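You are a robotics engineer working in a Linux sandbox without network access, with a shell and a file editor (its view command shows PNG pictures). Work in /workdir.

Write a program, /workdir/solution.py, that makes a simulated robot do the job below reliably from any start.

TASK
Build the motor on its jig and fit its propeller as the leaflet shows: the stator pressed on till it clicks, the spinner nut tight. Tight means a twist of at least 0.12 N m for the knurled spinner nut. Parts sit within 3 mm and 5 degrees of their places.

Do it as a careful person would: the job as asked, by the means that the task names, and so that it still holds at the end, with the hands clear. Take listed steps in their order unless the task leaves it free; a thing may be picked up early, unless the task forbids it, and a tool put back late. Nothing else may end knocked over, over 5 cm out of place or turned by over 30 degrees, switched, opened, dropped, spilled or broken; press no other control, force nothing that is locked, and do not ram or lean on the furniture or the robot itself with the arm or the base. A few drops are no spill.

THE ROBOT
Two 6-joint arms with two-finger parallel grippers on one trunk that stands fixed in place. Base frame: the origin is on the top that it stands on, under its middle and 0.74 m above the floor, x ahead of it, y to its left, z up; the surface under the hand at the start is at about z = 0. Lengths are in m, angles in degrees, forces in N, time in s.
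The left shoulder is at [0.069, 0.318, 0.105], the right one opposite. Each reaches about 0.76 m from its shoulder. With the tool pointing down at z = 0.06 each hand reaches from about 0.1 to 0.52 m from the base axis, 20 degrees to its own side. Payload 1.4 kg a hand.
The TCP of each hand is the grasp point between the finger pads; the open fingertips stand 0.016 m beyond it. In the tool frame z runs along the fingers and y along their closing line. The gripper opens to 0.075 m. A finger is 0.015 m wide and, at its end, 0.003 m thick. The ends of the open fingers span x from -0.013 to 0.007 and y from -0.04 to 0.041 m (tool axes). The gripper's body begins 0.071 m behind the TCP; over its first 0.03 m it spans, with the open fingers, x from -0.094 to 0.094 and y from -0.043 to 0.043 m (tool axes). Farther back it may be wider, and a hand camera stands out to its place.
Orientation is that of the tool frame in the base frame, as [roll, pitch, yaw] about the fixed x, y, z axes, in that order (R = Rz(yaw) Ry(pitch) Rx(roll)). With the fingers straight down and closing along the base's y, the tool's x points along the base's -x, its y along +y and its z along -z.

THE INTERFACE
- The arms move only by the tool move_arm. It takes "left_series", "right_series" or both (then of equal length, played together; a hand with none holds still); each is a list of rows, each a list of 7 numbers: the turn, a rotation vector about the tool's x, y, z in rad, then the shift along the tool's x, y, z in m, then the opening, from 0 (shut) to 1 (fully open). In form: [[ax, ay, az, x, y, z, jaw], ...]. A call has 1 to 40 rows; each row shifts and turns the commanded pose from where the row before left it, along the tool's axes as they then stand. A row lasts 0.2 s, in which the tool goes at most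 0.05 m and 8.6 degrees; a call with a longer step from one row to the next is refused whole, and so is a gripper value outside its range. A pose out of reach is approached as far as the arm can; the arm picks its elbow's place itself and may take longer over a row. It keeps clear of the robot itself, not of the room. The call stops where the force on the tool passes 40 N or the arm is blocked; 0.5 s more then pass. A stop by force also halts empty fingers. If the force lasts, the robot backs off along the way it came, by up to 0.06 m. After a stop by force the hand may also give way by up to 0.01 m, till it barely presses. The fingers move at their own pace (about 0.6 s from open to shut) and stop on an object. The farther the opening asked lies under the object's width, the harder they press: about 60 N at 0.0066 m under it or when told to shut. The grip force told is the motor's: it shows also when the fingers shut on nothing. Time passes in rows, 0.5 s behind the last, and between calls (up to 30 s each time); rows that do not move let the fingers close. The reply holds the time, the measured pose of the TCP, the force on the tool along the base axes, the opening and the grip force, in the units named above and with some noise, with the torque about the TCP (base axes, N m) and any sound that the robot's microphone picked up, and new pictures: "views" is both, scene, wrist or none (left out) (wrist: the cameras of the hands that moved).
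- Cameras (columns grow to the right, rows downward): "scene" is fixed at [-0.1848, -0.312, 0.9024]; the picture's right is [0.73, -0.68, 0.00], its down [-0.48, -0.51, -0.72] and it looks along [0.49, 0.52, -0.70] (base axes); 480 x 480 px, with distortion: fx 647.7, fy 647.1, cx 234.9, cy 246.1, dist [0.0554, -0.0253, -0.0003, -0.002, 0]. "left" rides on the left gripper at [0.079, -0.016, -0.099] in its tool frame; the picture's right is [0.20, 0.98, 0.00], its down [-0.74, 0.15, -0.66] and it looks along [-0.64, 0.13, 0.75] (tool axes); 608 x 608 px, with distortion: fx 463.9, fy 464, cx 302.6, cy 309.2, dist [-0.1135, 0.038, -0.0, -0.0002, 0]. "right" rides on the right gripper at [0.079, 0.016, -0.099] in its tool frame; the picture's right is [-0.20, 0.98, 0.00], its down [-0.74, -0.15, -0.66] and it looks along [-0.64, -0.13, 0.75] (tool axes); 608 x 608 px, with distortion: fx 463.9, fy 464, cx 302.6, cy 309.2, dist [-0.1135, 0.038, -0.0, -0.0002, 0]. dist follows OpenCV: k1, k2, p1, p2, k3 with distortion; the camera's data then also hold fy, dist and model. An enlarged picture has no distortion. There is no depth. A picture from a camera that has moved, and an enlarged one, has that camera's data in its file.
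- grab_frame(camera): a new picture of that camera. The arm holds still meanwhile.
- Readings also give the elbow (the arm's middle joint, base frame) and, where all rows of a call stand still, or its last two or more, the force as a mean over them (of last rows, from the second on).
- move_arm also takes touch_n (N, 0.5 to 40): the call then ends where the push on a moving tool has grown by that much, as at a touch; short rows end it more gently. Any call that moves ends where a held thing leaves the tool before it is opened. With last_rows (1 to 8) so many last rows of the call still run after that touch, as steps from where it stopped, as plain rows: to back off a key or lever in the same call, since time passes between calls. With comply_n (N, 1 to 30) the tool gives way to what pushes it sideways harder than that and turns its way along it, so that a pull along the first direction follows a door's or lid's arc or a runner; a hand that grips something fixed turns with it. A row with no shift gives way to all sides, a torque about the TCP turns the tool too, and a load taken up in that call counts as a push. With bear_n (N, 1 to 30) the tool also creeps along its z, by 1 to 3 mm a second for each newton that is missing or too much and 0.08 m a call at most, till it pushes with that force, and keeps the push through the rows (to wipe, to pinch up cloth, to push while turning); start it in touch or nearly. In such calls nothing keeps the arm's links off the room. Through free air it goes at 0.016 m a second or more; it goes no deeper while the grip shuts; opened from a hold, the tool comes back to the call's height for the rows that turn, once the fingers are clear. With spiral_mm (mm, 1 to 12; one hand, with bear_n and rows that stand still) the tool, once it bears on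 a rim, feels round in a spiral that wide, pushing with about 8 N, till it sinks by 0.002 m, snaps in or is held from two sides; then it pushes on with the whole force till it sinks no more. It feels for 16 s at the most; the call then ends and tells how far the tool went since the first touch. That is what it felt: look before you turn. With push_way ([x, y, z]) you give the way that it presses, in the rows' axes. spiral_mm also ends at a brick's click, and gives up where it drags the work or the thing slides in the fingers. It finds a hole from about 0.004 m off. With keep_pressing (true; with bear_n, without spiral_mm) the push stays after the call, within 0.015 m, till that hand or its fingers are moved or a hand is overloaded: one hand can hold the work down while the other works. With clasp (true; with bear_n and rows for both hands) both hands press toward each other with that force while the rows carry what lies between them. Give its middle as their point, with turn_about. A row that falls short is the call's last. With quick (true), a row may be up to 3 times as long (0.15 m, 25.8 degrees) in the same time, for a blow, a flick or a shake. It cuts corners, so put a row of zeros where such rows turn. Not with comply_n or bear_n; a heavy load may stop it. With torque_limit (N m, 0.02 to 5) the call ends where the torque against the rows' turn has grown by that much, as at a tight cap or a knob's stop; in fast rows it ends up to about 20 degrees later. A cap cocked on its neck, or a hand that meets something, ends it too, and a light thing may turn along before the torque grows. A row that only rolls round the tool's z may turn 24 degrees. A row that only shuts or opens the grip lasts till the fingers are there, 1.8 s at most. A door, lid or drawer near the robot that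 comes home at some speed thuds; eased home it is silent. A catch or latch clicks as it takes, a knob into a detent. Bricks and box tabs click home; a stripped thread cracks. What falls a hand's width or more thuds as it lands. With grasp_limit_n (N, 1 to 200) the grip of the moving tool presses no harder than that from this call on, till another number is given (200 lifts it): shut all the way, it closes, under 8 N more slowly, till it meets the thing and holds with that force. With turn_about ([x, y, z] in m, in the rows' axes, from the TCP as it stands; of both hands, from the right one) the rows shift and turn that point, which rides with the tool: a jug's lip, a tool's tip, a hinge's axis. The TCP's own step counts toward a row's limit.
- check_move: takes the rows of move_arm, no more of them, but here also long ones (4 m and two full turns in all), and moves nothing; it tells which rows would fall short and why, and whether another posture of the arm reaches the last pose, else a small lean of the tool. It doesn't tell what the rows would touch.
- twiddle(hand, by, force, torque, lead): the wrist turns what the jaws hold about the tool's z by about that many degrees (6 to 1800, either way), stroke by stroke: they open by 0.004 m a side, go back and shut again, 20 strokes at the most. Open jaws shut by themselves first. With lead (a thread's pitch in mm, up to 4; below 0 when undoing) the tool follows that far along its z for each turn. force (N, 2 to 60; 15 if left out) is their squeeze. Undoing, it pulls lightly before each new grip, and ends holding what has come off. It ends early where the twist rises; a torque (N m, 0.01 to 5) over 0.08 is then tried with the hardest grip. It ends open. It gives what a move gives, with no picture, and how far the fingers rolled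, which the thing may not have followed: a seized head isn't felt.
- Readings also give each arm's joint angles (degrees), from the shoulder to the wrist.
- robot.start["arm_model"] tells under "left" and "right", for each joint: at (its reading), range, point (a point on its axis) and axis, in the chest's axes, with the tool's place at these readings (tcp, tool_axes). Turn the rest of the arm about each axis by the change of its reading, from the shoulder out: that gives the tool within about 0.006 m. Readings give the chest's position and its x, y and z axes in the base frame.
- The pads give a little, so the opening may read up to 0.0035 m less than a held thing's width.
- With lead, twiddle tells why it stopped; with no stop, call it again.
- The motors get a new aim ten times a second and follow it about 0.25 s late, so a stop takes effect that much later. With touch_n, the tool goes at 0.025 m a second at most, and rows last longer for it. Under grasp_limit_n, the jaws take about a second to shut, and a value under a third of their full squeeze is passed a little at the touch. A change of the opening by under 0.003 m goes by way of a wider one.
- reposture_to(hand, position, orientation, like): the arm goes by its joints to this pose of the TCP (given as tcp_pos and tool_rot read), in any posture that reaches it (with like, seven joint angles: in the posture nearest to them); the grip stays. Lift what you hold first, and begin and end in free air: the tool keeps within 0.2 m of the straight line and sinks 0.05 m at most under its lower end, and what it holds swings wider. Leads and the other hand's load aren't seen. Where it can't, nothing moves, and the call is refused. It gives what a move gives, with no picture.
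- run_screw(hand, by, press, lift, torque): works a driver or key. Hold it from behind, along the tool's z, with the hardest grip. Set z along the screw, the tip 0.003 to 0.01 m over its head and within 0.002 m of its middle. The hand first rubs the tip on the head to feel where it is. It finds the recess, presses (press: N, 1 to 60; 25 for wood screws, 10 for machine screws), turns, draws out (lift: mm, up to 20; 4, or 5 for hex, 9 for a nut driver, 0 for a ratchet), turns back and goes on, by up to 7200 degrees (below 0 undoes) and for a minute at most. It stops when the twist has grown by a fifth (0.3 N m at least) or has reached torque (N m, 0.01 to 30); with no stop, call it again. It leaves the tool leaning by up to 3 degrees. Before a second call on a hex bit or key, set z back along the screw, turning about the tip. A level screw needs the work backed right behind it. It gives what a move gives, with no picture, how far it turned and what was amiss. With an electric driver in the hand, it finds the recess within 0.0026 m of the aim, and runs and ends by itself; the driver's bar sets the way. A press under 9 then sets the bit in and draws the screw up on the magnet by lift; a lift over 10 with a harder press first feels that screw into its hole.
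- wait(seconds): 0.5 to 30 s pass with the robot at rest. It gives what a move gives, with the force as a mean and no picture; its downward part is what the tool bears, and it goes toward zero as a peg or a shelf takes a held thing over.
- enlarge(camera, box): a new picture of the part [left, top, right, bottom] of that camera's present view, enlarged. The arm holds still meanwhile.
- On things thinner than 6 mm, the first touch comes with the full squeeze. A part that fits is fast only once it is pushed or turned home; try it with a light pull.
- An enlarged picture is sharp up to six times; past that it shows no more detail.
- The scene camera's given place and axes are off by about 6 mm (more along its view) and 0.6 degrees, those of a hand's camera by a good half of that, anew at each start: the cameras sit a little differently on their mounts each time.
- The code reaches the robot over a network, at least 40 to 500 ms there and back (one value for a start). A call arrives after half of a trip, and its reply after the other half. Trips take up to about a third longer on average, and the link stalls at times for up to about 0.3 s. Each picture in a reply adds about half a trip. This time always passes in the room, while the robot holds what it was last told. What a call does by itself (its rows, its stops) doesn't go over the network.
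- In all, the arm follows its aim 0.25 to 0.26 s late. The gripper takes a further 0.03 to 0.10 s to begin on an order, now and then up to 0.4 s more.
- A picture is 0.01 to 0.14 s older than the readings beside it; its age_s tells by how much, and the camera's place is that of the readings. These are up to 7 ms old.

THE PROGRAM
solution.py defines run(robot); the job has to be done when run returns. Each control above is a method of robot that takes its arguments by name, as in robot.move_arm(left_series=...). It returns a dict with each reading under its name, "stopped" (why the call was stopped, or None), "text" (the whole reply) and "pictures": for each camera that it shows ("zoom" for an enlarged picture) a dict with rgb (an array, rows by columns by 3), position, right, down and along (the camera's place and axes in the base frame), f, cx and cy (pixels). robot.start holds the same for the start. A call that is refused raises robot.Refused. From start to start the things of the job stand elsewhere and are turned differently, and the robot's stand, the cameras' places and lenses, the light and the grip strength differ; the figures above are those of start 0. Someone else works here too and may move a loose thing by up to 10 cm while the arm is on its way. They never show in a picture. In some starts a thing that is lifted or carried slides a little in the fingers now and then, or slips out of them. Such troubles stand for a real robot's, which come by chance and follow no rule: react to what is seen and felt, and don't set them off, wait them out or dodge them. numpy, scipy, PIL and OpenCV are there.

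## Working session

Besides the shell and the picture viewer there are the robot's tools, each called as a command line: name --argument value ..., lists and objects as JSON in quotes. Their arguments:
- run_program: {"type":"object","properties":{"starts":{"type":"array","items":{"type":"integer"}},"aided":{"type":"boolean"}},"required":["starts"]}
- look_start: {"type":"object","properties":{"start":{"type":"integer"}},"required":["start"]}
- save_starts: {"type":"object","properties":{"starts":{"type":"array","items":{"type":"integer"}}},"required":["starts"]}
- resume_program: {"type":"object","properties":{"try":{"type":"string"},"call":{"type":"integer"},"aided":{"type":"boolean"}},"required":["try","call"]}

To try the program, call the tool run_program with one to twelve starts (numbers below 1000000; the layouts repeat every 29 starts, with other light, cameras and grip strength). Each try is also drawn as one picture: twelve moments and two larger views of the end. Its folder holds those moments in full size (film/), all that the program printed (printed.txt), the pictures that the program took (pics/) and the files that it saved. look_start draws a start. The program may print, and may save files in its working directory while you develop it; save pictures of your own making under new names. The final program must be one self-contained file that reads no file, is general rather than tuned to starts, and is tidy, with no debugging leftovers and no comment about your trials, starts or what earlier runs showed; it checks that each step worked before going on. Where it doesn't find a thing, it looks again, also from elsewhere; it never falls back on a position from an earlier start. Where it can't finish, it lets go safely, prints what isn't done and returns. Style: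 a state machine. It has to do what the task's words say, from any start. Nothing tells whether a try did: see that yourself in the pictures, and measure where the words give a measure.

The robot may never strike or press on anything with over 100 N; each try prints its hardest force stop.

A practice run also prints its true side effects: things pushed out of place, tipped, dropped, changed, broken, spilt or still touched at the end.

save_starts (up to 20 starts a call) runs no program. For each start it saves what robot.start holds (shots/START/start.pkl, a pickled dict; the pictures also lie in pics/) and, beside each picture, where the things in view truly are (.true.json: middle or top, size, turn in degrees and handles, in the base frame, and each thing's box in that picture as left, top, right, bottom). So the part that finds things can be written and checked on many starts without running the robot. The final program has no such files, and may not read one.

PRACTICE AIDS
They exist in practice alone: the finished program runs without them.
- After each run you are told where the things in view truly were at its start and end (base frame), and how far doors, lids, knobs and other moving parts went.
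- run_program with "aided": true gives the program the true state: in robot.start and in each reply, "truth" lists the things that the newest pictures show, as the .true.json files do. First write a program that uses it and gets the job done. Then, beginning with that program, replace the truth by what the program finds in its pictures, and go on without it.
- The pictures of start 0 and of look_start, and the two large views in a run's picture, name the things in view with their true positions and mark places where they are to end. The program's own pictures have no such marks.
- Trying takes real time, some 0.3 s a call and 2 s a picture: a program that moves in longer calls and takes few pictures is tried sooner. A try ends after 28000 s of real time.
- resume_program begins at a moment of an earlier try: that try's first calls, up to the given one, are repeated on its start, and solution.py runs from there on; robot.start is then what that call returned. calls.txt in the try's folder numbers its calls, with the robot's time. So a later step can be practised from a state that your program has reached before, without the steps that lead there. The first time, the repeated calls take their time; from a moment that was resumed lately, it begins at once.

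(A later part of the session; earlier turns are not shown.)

```bash
cd /workdir && sed -n 305,532p src/g_job.py
```

```text
        self.bench.sightings = [seen for seen in self.bench.sightings if seen is not expected]
        self.look_about(arm, self.wanted())
        near = [seen.frame for seen in self.bench.sightings if seen.kind is kind and apart(seen.place, expected.place) < 0.035]
        try:
            frame = self.sight(arm, kind, near[0] if near else expected.frame, 0.01, self.motor_screens())
            if kind is PROPELLER:
                frame = upright(*frame[:3, 3], heading(self.sight_blades(arm, frame)))
        except Trouble:
            return self.discard(expected)
        if kind is PROPELLER and self.blade_way is None:
            self.blade_way = np.round((heading(frame) - heading(self.plan.jig)) / (np.pi / 2)) * np.pi / 2
        self.seen = Sighting(kind, frame, 1.0)
        self.bench.forget(self.seen.place, 0.015)
        self.bench.note(self.seen)
        if self.under_a_blade():
            return State.UNCOVER
        self.choose_grasp(kind, frame, self.arms)
        return State.GRASP

    def under_a_blade(self):
        hub = dict(self.plan.motor).get(PROPELLER)
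        return hub is not None and gap_to_blades(self.plan.jig @ hub, self.seen.place) < 0.04

    def uncover(self):
        arm, plan = self.builder, self.plan
        self.look_down()
        if not self.under_a_blade():
            return State.INSPECT
        arm.opening = 0.0
        tools = plan.sweep(arm, plan.jig @ dict(plan.motor)[PROPELLER])
        plan.travel(arm, plan.aloft(arm, tools[0], 0.1))
        arm.settle(tools[0], 0.008)
        arm.move(*tools[1:], stride=0.004)
        self.look_down()
        if self.under_a_blade():
            raise Trouble(f'a blade still stands over the {self.seen.kind.name}')
        return State.INSPECT

    def discard(self, sighting):
        """The part is not where it seemed to be: it has been moved, or it never was there."""
        self.bench.forget(sighting.place, 0.02)
        self.bench.mistakes.append(Sighting(sighting.kind, sighting.frame, min(sighting.merit, 0.55)))
        self.bench.search_anew(sighting.place)
        self.views += 1
        return State.FIND

    def close_on(self, arm, kind, frame, axes, measure):
        """Lower the open fingers round a thing that they are just over, and shut them; gives its pose."""
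        aim = arm.aim
        for _ in range(3):
            sink = 0.6 * kind.radius * np.sin(tilt_of(frame)) if tilt_of(frame) > 12 * DEG else 0.0
            goal = tipped(carry(frame, (0, 0, kind.tips)) + UP * (0.003 * abs(axes[2, 0]) - sink), axes)
            if arm.tool[2, 3] > goal[2, 3] + 0.004:
                arm.move(shifted(goal, UP * 0.002), stride=0.008)
            arm.lower_to(goal[:3, 3], 0.3 * kind.leeway + 0.3 * MM)
            before, frame = frame, measure(frame, 0.003, tilt=0.02)
            miss = arm.tool[:3, 3] - goal[:3, 3] + before[:3, 3] - frame[:3, 3]
            if np.hypot(miss[0], miss[1]) < 0.003 and abs(miss[2]) < 0.6 * kind.leeway + 0.3 * MM:
                break
        if arm.aim is not aim:
            arm.ease()
        arm.set_jaws(0)
        if not arm.grips(kind):
            raise Trouble(f'the fingers did not close on the {kind.name}')
        return frame

    def come_over(self, arm, kind, frame, axes, measure):
        """Bring the open fingers to just over where they will grip; gives the thing's pose."""
        hover = self.plan.aloft(arm, tipped(carry(frame, (0, 0, kind.tips)), axes), frame[2, 3] + kind.height + 0.016)
        self.plan.travel(arm, hover)
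        frame = measure(frame, 0.008)
        arm.settle(tipped(frame[:3, 3] + UP * (max(kind.tips, min(kind.height, 0.02)) + 0.007), axes), 0.02)
        return measure(frame, 0.003)

    def grasp(self):
        arm, kind = self.carrier, self.seen.kind
        self.plan.grasps_tried.append((arm, self.seen.place, facing(self.axes)))
        self.plan.park(self.plan.other(arm))
        arm.opening = min(kind.width + 0.02, FULL_OPENING)
        measure = partial(self.sight, arm, kind, screens=self.motor_screens())
        frame = self.come_over(arm, kind, self.seen.frame, self.axes, measure)
        for last in (False, False, True):
            frame = self.close_on(arm, kind, frame, self.axes, measure)
            hold = inverse(arm.tool) @ frame
            hold[1, 3] = 0
            frame = arm.tool @ hold
            if last or tilt_of(frame) > 12 * DEG or abs(carry(inverse(hold), (0, 0, FINGERTIP))[2] - kind.tips) < kind.leeway:
                break
            arm.set_jaws(kind.width + 0.02)
        arm.held, arm.hold = kind, hold
        self.bench.forget(frame[:3, 3], 0.02)
        arm.move(shifted(arm.tool, UP * 0.018), stride=0.005)
        self.sight_held(arm)
        self.plan.grasps_tried.pop()
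        self.views = 0
        return State.FIT if self.direct else State.RELAY

    def let_go(self, arm, rise):
        spare = 0.007 if arm.held in (BEARING, SPACER) else 0.016
        arm.relax()
        arm.set_jaws(arm.reading('grip_width') + spare)
        arm.held = None
        arm.move(self.plan.aloft(arm, arm.tool, arm.lowest(arm.tool) + rise), stride=0.015)

    def set_down(self, arm):
        """Stand the held part on bare mat, looking at the place first."""
        kind, goal = arm.held, None
        for _ in range(3):
            before, goal = goal, self.plan.resting_place(arm, self.builder)
            if before is not None and apart(before[:3, 3], goal[:3, 3]) < 0.03:
                break
            self.go(arm, self.plan.aloft(arm, goal, CRUISE))
            try:
                self.sight_held(arm)
            except Trouble:
                if not arm.grips(kind):
                    raise
            view = arm.look()
            self.bench.map_ground(view, view.in_plain_sight([*arm.screens(), (kind.cover, arm.tool @ arm.hold)], 24))
        arm.settle(shifted(goal, UP * 0.014), 0.015)
        arm.touch_down()
        frame = arm.tool @ arm.hold
        self.let_go(arm, kind.height + 0.01)
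        return upright(*frame[:2, 3], 0, heading(frame))

    def relay(self):
        kind = self.carrier.held
        self.seen = Sighting(kind, self.set_down(self.carrier), 1.0)
        self.bench.note(self.seen)
        self.relays += 1
        if self.relays > 4:
            raise Trouble(f'the {kind.name} cannot be taken so that it can be fitted')
        return State.INSPECT

    # -- putting it on

    def fit(self):
        arm, (kind, rest) = self.builder, self.step
        cost, yaw = self.plan.fitting(arm, kind, arm.hold, self.plan.obstacles(arm, spare=self.plan.jig[:3, 3]))
        if not np.isfinite(cost):
            return State.RELAY
        self.go(arm, holding(arm.hold, carry(self.plan.jig, (0, 0, kind.mouth + 0.014)), yaw))
        axis, _ = self.compare(0.006)
        if not self.held_well(arm):
            return State.RELAY
        self.offered = True
        if kind is STATOR:
            self.hook_on(axis, yaw)
        elif kind is NUT:
            self.start_thread(axis, yaw)
        else:
            self.tap_in(axis, yaw)
        if kind not in (BEARING, SPACER, NUT):
            self.push_home(rest)
        self.let_go(arm, 0.025 if kind is not BELL else 0.045)
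        return State.CHECK

    @staticmethod
    def held_well(arm):
        """Whether the part has stayed about where it was gripped."""
        kind, tips = arm.held, carry(inverse(arm.hold), (0, 0, FINGERTIP))
        skew = np.arccos(np.clip(-arm.hold[2, 2], -1, 1))
        lowest = kind.catch + 0.2 * MM if kind in (BEARING, SPACER) else kind.tips - kind.leeway - 0.004
        return skew < kind.lean + 8 * DEG and np.hypot(tips[0], tips[1]) < 0.007 and lowest < tips[2] < kind.tips + 0.006

    def tap_in(self, axis, yaw):
        """Set the part on the mouth again and again, correcting by sight, till it slips in."""
        arm, kind = self.builder, self.builder.held
        force = 0.012 if kind is BELL else 0.005 if kind in (BEARING, SPACER, NUT) else 0.007

        def goal(height):
            point = carry(axis, (0, 0, kind.mouth + height))
            tool = holding(arm.hold, point, yaw, axis[:3, 2])
            twist = wrap(heading(axis) - heading(tool @ arm.hold), np.pi / 2) if kind is FOOT else 0.0
            return swung(tool, point, UP * twist)

        arm.settle(goal(0.008))
        miss = goal(0.003)[:3, 3] - arm.tool[:3, 3]
        arm.tap(miss, 0.006, 0.006 - miss[2])
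        axis, part = self.compare()
        press = force + np.clip(arm.tool[2, 3] - arm.aim[2, 3], -0.002, 0.002)
        lift, drop, gain = 0.006, 0.006 + part[2, 3] - kind.mouth + force, 0.8
        for attempt in range(12):
            twist = -wrap(heading(part), np.pi / 2) if kind is FOOT else 0.0
            arm.tap(-gain * axis[:3, :2] @ part[:2, 3], lift, drop, 0.7 * twist)
            axis, part = self.compare()
            if 1.2 * MM < kind.mouth - part[2, 3] < kind.catch:
                arm.push(-UP * 0.003)
                axis, part = self.compare()
            if kind is PROPELLER and kind.mouth - part[2, 3] < kind.catch and arm.tool[2, 3] - arm.aim[2, 3] > press - force + 0.0025:
                part = at_height(part, kind.mouth, (inverse(axis) @ arm.tool @ arm.mount)[:3, 3])
            depth, aside = kind.mouth - part[2, 3], np.hypot(*part[:2, 3])
            if kind is NUT and max(aside - 0.7 * MM, -depth - 2 * MM) < 0.3 * MM * attempt:
                return
            if kind is not NUT and depth > kind.catch and aside < 0.003:
                return
            if np.linalg.norm(arm.tool[:3, 3] - arm.aim[:3, 3]) > force + 0.015:
                break
            lift, gain = force + 0.008, 0.7
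            drop = lift + np.clip(press - (arm.tool[2, 3] - arm.aim[2, 3]) - depth, -0.004, 0.004)
        raise Trouble(f'the {kind.name} does not slip on')

    def hook_on(self, axis, yaw):
        """Bring the stator in tilted, hook the low side of its bore on the tube, and swing it level."""
        arm, tilt = self.builder, 9 * DEG
        for attempt in range(6):
            low = level_way(arm.azimuth(axis[:3, 3]) + (np.pi, np.pi / 2)[attempt % 2])
            hinge = np.cross(UP, low)

            def goal(height, aside):
                point = carry(axis, (0, 0, STATOR.mouth)) + UP * height + low * aside
                return swung(holding(arm.hold, point, yaw, axis[:3, 2]), point, hinge * tilt)

            arm.move(goal(0.011, 0.011))
            arm.move(goal(0.008, 0.010))
            axis, _ = self.compare()
            arm.push(goal(0.004, 0.007)[:3, 3] - arm.tool[:3, 3], stride=0.001)
            for _ in range(3):
                if arm.tool[2, 3] > goal(0.005, 0.007)[2, 3]:
                    arm.push(UP * (goal(0.004, 0.007)[2, 3] - arm.tool[2, 3]))
            axis, _ = self.compare()
            arm.push(goal(0, 0.003)[:3, 3] - arm.tool[:3, 3], -0.010 * low - 0.003 * UP, stride=0.001)
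            middle = (arm.aim @ arm.hold)[:3, 3]
            arm.follow((shifted(swung(arm.aim, middle, -hinge * tilt), 0.002 * (low - UP)), 0.0006))
            axis, part = self.compare()
            if STATOR.mouth - part[2, 3] > STATOR.catch and np.hypot(*part[:2, 3]) < 0.002:
                arm.follow((pose((*arm.tool[:2, 3], arm.aim[2, 3]), arm.aim[:3, :3]), 0.002))
                return
```

```bash
cd /workdir && cat src/f_plan.py
```

```text
# ---------------------------------------------------------------- choosing poses and routes

CRUISE = 0.075
REACH_MARGIN = 3

# Ways to look at a point: the hand's turn, its lean outward and sideways, the point's place
# across the picture, and its distance as a share of the one asked for.
VIEWS = np.array(list(product(np.arange(-100, 101, 20) * DEG, np.arange(-30, 70, 5) * DEG, np.arange(-30, 31, 15) * DEG,
                              (-0.25, 0.0, 0.25), (0.8, 1.0, 1.3))))

# Holding the bell: how far the fingers point down, their tips' height, and how far short of the axis they end.
BRACE_DIP, BRACE_HEIGHT, BRACE_SHORT = 28 * DEG, 0.055, 0.007


def cheapest(options, what):
    """The best of some (cost, ...) options, without its cost."""
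    cost, *best = min(options, key=lambda option: option[0], default=(np.inf,))
    if not np.isfinite(cost):
        raise Trouble(f'there is no {what}')
    return best[0] if len(best) == 1 else best


def gap_to_blades(hub, place):
    """How far a place is from the line of the propeller's blades, as seen from above."""
    x, y, _ = carry(inverse(upright(*hub[:3, 3], heading(hub))), place)
    return np.hypot(x, max(abs(y) - BLADE[-1][0] * MM, 0))


def on_bell(axis, yaw, away=0.0):
    """The pose of a hand that comes along yaw to grip the bell's side, while it still is that far away."""
    tips = UP * BRACE_HEIGHT - level_way(yaw - heading(axis)) * (BRACE_SHORT + away)
    return axis @ tipped(tips, fingers_down(yaw - heading(axis), np.pi / 2 - BRACE_DIP))


class Planner:
    """Poses and routes that are within reach and keep clear of what is known."""

    def __init__(self, arms):
        self.arms, self.bench = arms, Bench(doubt=0.036)
        self.jig, self.motor = None, []
        self.visited, self.grasps_tried, self.braces_tried, self.shyness = [], [], [], 0.0

    def other(self, arm):
        return self.arms[1 - self.arms.index(arm)]

    def furniture(self):
        """Pairs of a solid and the distance to keep from it."""
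        return [(MAST, 0.025 + self.shyness)] + ([(self.bench.leaflet, 0.035)] if self.bench.leaflet else [])

    def walls(self, arm, at_once=False):
        """The furniture and the other arm: where it will be parked, or where it is if there will be no parking it first."""
        other = self.other(arm)
        tool = other.tool if other.parked or at_once else self.berth(other)
        return self.furniture() + [(solid, 0.025 + self.shyness) for solid in other.solids(tool)]

    def obstacles(self, arm, spare=None, at_once=False):
        """The walls, the jig and the parts; the parts that stand at spare are left out."""
        found = self.walls(arm, at_once)
        things = [(seen.kind, seen.frame) for seen in self.bench.sightings if seen.merit > 0.35]
        if self.jig is not None:
            found.append((Hull(carry(self.jig, np.array(list(product((-60, 60), (-60, 60), (-9, 8)))) * MM) / MM), 0.006))
            found.append((Barrel(42, 0, 41, at=self.jig[:2, 3] / MM), 0.006))
            things += [(kind, self.jig @ frame) for kind, frame in self.motor]
        for kind, frame in things:
            if kind is not JIG and (spare is None or apart(frame[:3, 3], spare) > 0.015):
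                found.append((Hull(carry(frame, kind.skin) / MM), 0.012))
        return found

    def crowding(self, arm, tool, obstacles):
        """Zero in the clear, about one at a touch, and more beyond."""
        points = np.vstack(arm.hand(tool) + arm.limbs(tool)[2])
        gaps = [solid.gap(points).min() / margin for solid, margin in obstacles]
        gaps.append((arm.gap_to_itself(tool) - self.shyness / 2) / 0.009)
        gaps.append((0.07 - self.bench.beyond_fence(points).max()) / 0.04)
        return float(np.sum(np.maximum(1 - np.array(gaps), 0) ** 2))

    # -- routes

    def aloft(self, arm, tool, height, inward=0.0):
        """The nearest pose over the tool's with all of the hand and its load that high."""
        out = level_way(arm.azimuth(tool[:3, 3]))
        for pull, lean in product(inward + np.arange(0, 0.3, 0.025), np.arange(0, 41, 4) * DEG):
            there = shifted(swung(tool, tool[:3, 3], np.cross(out, UP) * lean), -out * pull)
            there = shifted(there, UP * max(height - arm.lowest(there), 0))
            if arm.slack(there) > REACH_MARGIN:
                return there
        return arm.raised(arm.polar(tool)[0], roll=np.clip(arm.polar(tool)[5], -1.9, 1.9))

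    def route(self, arm, goal):
        """Poses to pass through on the way to the goal."""
        start, obstacles = arm.tool, self.obstacles(arm, at_once=True)
        routes = [[], [arm.raised(arm.polar(end)[0], roll=arm.polar(end)[5]) for end in (start, goal)]]
        for height, inward in product(CRUISE + np.array([0.005, 0.04, 0.08]), (0.0, 0.07, 0.14)):
            over = [self.aloft(arm, end, height) for end in (start, goal)]
            drawn = [self.aloft(arm, end, height, inward) for end in (start, goal) if inward]
            routes.append([over[0], *drawn, over[1]])
        options = []
        for stops in routes:
            ends = [start, *stops, goal]
            poses = [there for a, b in zip(ends, ends[1:]) for there in arm.way(a, b, 0.03)]
            cost = 0.02 * len(poses)
            for there in poses:
                away = min(apart(there[:3, 3], end[:3, 3]) for end in (start, goal))
                low = min(CRUISE - arm.lowest(there), 2 * (away - 0.01))
                cost += self.crowding(arm, there, obstacles) + (max(low, 0) / 0.015) ** 2 + max(1 - arm.slack(there), 0) / 2
                if options and cost > min(option[0] for option in options):
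                    break
            options.append((cost, stops))
        return cheapest(options, 'route')

    def travel(self, arm, goal):
        stride = 0.025 if arm.held else 0.035
        stops = self.route(arm, goal)
        if stops:
            arm.move(*(stop for stop in stops for _ in range(2)), stride=stride)
        arm.settle(goal, stride)
        if np.linalg.norm(arm.tool[:3, 3] - goal[:3, 3]) > 0.03:
            raise Blocked(f'the {arm.side} arm does not get to where it should')

    def berth(self, arm):
        """The raised pose in which the arm waits while the other works."""
        options = []
        for turn in range(-40, 51, 10):
            tool = arm.raised(turn * DEG * arm.outward)
            over_jig = 0.0 if self.jig is None else max(0.2 - apart(tool[:3, 3], self.jig[:3, 3]), 0)
            options.append((self.crowding(arm, tool, self.furniture()) + abs(turn - 20) / 400 + over_jig, tool))
        return cheapest(options, 'place to park')

    def park(self, arm):
        if not arm.parked:
            self.travel(arm, self.berth(arm))
            arm.parked = True

    # -- places to look from

    def next_view(self, focus, radius):
        """The arm and the raised pose that show most of what is not yet searched about the focus."""
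        reach = np.min([apart(COARSE, arm.base) for arm in self.arms], axis=0)
        need = (1 - self.bench.searched) * (0.15 + np.exp(-(apart(COARSE, focus) / radius) ** 2))
        need *= (reach > 0.06) & ((reach < 0.54) | (apart(COARSE, focus) < radius / 2)) & (COARSE[:, 0] > -0.12)
        need *= np.where(self.bench.beyond_fence(COARSE) < 0.1, 1.0, 0.3)
        options = []
        for arm in self.arms:
            obstacles, now = self.obstacles(arm), arm.polar(arm.tool)
            arm.lens.frame = arm.mount
            plain = arm.lens.in_plain_sight([(gripper(round(FULL_OPENING / MM)), pose())], 32)
            for choice in product(range(-120, 121, 15), (32, 20, 5) if self.bench.leaflet else (32,), (-112, 0, 112)):
                tool = arm.raised(*np.array(choice) * DEG)
                if (arm, choice) not in self.visited and self.crowding(arm, tool, obstacles) < 0.1:
                    arm.lens.frame = tool @ arm.mount
                    effort = 1 + 0.12 * abs(choice[0] * DEG - now[0]) + 0.06 * abs(choice[2] * DEG - now[5]) + 0.2 * arm.parked
                    options.append((-need @ self.bench.coverage(arm.lens, plain) / effort, arm, choice, tool))
        arm, choice, tool = cheapest(options, 'place left to look from')
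        self.visited.append((arm, choice))
        return arm, tool

    def viewpoint(self, arm, point, distance, turn=0.0):
        """The cost of the best pose, turned about that far, whose camera shows the point clear of the fingers; and that pose."""
        out, obstacles = level_way(arm.azimuth(point)), self.obstacles(arm)
        screens = [solid for solid, _ in self.walls(arm)]
        if self.motor and apart(point, self.jig[:3, 3]) > 0.03:
            screens += [Hull(carry(self.jig @ frame, kind.skin) / MM) for kind, frame in self.motor]
        yaw, lean, sway, across, share = VIEWS.T
        leaning = Rotation.from_rotvec(np.outer(lean, np.cross(out, UP)) + np.outer(sway, out))
        axes = (leaning * Rotation.from_rotvec(np.outer(yaw, UP))).as_matrix() @ fingers_down(arm.azimuth(point))
        sights = np.einsum('nij,nj->ni', axes, unit(np.outer(across, (0, 1, 0)) + (-np.sin(24 * DEG), 0, np.cos(24 * DEG))))
        eyes = point - sights * (distance * share)[:, None]
        costs = 1.5 * np.abs(yaw - turn) + np.abs(lean) + np.arccos(-sights[:, 2]) ** 2
        costs += 2 * np.abs(sway) + 3 * np.abs(across) + 4 * np.abs(share - 1)
        best = (np.inf, None)
        for index in np.argsort(costs):
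            if costs[index] >= best[0]:
                break
            tool = pose(eyes[index] - axes[index] @ (arm.mount[:3, 3] * (1, 0, 1)), axes[index])
            if arm.slack(tool) > REACH_MARGIN:
                cost = costs[index] + 10 * self.crowding(arm, tool, obstacles) + max(0.06 - arm.lowest(tool), 0) / 0.005
                if cost < best[0]:
                    hidden = [solid.hides(point + 0.02 * OCTAHEDRON, eyes[index]) for solid in (*screens, arm.upper_arm(tool))]
                    cost += 9 * np.any(hidden, axis=0).mean()
                best = min(best, (cost, tool), key=lambda option: option[0])
        return best

    # -- places to take hold and to let go

    def fitting(self, arm, kind, hold, obstacles):
        """The cost and the yaw of the best pose from which a part held like that can be fitted."""
        azimuth, options = arm.azimuth(self.jig[:3, 3]), [(np.inf, 0.0)]
        point = carry(self.jig, (0, 0, kind.mouth + 0.014))
        yaws = azimuth + np.arange(-100, 101, 10) * DEG
        if kind is FOOT:
            square = azimuth + wrap(heading(self.jig) - heading(holding(hold, point, azimuth) @ hold), np.pi / 2)
            yaws = square + np.array([-1, 0, 1]) * np.pi / 2
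        for yaw in yaws:
            tool = holding(hold, point, yaw)
            if arm.slack(tool) > REACH_MARGIN:
                turn = abs(yaw - azimuth - (50 * DEG if kind is NUT else 0))
                covered = [max(1 - gap_to_blades(tool @ hold, seen.place) / 0.09, 0) for seen in self.bench.sightings
                           if kind is PROPELLER and seen.kind in (WASHER, NUT)]
                options.append((3 * self.crowding(arm, tool, obstacles) + 0.15 * turn + 1 / arm.slack(tool) + sum(covered), yaw))
        return min(options)

    def grasp(self, arm, kind, frame, to_fit):
        """The cost and the tool's axes of the best grasp; to_fit asks that it also serves at the jig."""
        point = carry(frame, (0, 0, kind.tips))
        azimuth, obstacles = arm.azimuth(point), self.obstacles(arm, spare=point)
        along = heading(frame) + np.pi / 2 if kind is PROPELLER else self.bench.strip_way(point) if kind in RINGS else None
        yaws = np.arange(-110, 111, 10) * DEG + (azimuth if along is None else 0)
        if along is not None:
            yaws = along + np.add.outer((0, np.pi), np.array([-15, -8, 0, 8, 15]) * DEG).ravel()
        tried = [yaw for other, place, yaw in self.grasps_tried if other is arm and apart(place, point) < 0.015]
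        best, opening = (np.inf, None), arm.opening
        arm.opening = min(kind.width + 0.02, FULL_OPENING)
        for lean in sorted(np.arange(-30, 37, 3) * DEG, key=abs):
            base = 2 * abs(lean) + (self.fitness(arm, kind, lean) if to_fit else 0.0)
            for yaw in yaws:
                cost = base + (0.1 * abs(wrap(yaw - azimuth)) if along is None else abs(wrap(yaw - along, np.pi)))
                cost += sum(0.7 + 1.5 * np.exp(-(wrap(yaw - old) / (25 * DEG)) ** 2) for old in tried)
                tool = tipped(point, fingers_down(yaw, lean))
                slack = min(arm.slack(tool), arm.slack(shifted(tool, UP * 0.022))) if cost < best[0] else 0
                if slack > REACH_MARGIN:
                    cluttered = 1 - self.bench.bare[cell_of(arm.hand(tool)[0])].mean()
                    cost += 5 * self.crowding(arm, tool, obstacles) + 0.5 * cluttered + 1 / slack
                    best = min(best, (cost, tool[:3, :3]), key=lambda option: option[0])
        arm.opening = opening
        return best

    def fitness(self, arm, kind, lean):
        """The cost of fitting a part that was grasped with that lean."""
        if abs(lean) > kind.lean + 1e-6:
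            return np.inf
        hold = inverse(tipped(UP * kind.tips, fingers_down(0, lean)))
        cost, _ = self.fitting(arm, BELL if kind is FOOT else kind, hold, [])
        return cost + 1 - np.ptp(self.stroke(arm, lean, [])) / np.pi if kind is NUT else cost

    def resting_place(self, arm, builder):
        """A pose that stands the held part on bare mat where the builder can take it well."""
        room, obstacles, options = self.bench.room(), self.obstacles(arm), []
        places = CELLS[::4, ::4].reshape(-1, 3)
        places = places[(np.abs(apart(places, builder.base) - 0.3) < 0.1) & (np.abs(apart(places, arm.base) - 0.33) < 0.16)]
        costs = 30 * np.maximum(arm.held.radius + 0.05 - room[cell_of(places)], 0) + 2 * np.abs(apart(places, builder.base) - 0.3)
        costs += 0.7 * apart(places, arm.tool[:3, 3])
        for index, turn in product(np.argsort(costs)[:120], np.arange(-100, 101, 20) * DEG):
            tool = holding(arm.hold, places[index], arm.azimuth(places[index]) + turn)
            tool = shifted(tool, -UP * arm.lowest(tool))
            if min(arm.slack(tool), arm.slack(shifted(tool, UP * 0.025))) > REACH_MARGIN:
                tight = np.maximum(0.02 - room[cell_of(carry(tool @ arm.hold, arm.held.skin))], 0).max() / 0.01
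                options.append((costs[index] + tight + 3 * self.crowding(arm, tool, obstacles) + 0.1 * abs(turn), tool))
        return cheapest(options, 'room to set the part down')

    def sweep(self, arm, hub):
        """Poses along which the shut fingers push a blade round."""
        walls, options = self.walls(arm), []
        for end, sense, lean in product((-1, 1), (-1, 1), np.array([0, 10, 20]) * DEG):
            ways = heading(hub) + end * np.pi / 2 + sense * np.arange(-40, 51, 10) * DEG
            axes = fingers_down(arm.azimuth(hub[:3, 3]), lean)
            tools = [tipped(hub[:3, 3] + 0.065 * level_way(way) - UP * 0.006, axes) for way in ways]
            if min(arm.slack(shifted(tool, UP * rise)) for tool in tools for rise in (0, 0.025)) > REACH_MARGIN:
                options.append((sum(self.crowding(arm, tool, walls) for tool in tools) + lean, tools))
        return cheapest(options, 'way to push the blades aside')

    # -- turning the nut

    def on_nut(self, yaw, lean):
        return tipped(carry(self.jig, (0, 0, NUT.mouth + NUT.tips)), fingers_down(yaw, lean))

    def stroke(self, arm, lean, obstacles, middle=0.0, half=105 * DEG):
        """The first and the last yaw of the longest clockwise turn on the nut, within half of the middle one.

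        The middle is counted from the way that the arm reaches out.
        """
        best, first = (0.0, 0.0), None
        for yaw in arm.azimuth(self.jig[:3, 3]) + middle + np.arange(half, -half - DEG, -5 * DEG):
            tool = self.on_nut(yaw, lean)
            if arm.slack(tool) > REACH_MARGIN and self.crowding(arm, tool, obstacles) < 0.25:
                first = yaw if first is None else first
                best = max(best, (first, yaw), key=np.ptp)
            else:
                first = None
        return best

    def free_stroke(self, arm):
        """The lean, the first and the last yaw for turning the nut while the other hand is away."""
        obstacles = self.obstacles(arm, spare=self.jig[:3, 3])
        strokes = [(lean, *self.stroke(arm, lean, obstacles)) for lean in np.arange(0, 16, 3) * DEG]
        return cheapest([(last - first + 3 * lean, lean, first, last) for lean, first, last in strokes
                         if first - last > 40 * DEG], 'room to turn the nut')

    def strokes_beside(self, arm, yaw, solids):
        """Short strokes on the nut that lean away from a hand coming along yaw, with their costs."""
        for lean in np.array([-23, -28, -33]) * DEG:
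            first, last = self.stroke(arm, lean, self.furniture(), wrap(yaw - arm.azimuth(self.jig[:3, 3])), 45 * DEG)
            yaws, costs = np.arange(first, last - DEG, -5 * DEG), []
            for there in yaws:
                tool = self.on_nut(there, lean)
                camera = arm.hand(tool)[3]
                gap = min(solid.gap(np.vstack([camera, camera + UP * 0.03])).min() for solid in solids)
                costs.append(4 * max(1 - gap / 0.055, 0) ** 2 + 1 / arm.slack(tool) + 0.3 * abs(wrap(there - yaw)) - 2 * lean)
            yield from ((max(costs[k:k + 6]), (lean, yaws[k], yaws[k + 5])) for k in range(len(yaws) - 5))

    def bracing(self, holder, builder):
        """The yaw along which one hand holds the bell, and the stroke that the other has room for beside it."""
        axis, room, walls, options = self.jig[:3, 3], self.bench.room(), self.walls(holder), []
        for turn in np.arange(-60, 61, 10) * DEG:
            yaw = holder.azimuth(axis) + turn
            tools = [on_bell(self.jig, yaw, away) for away in (0.0, 0.05)]
            if min(holder.slack(tool) for tool in tools) > REACH_MARGIN:
                cluttered = np.mean([room[cell_of(holder.hand(tool)[3])] < 0.01 for tool in tools])
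                cost = 3 * sum(self.crowding(holder, tool, walls) for tool in tools) + cluttered + abs(turn)
                cost += 0.6 * sum(abs(old - yaw) < 5 * DEG for old in self.braces_tried)
                strokes = self.strokes_beside(builder, yaw, holder.solids(tools[0])[2:6])
                options += [(cost + more, yaw, stroke) for more, stroke in strokes]
        return cheapest(options, 'way to hold the bell')
```

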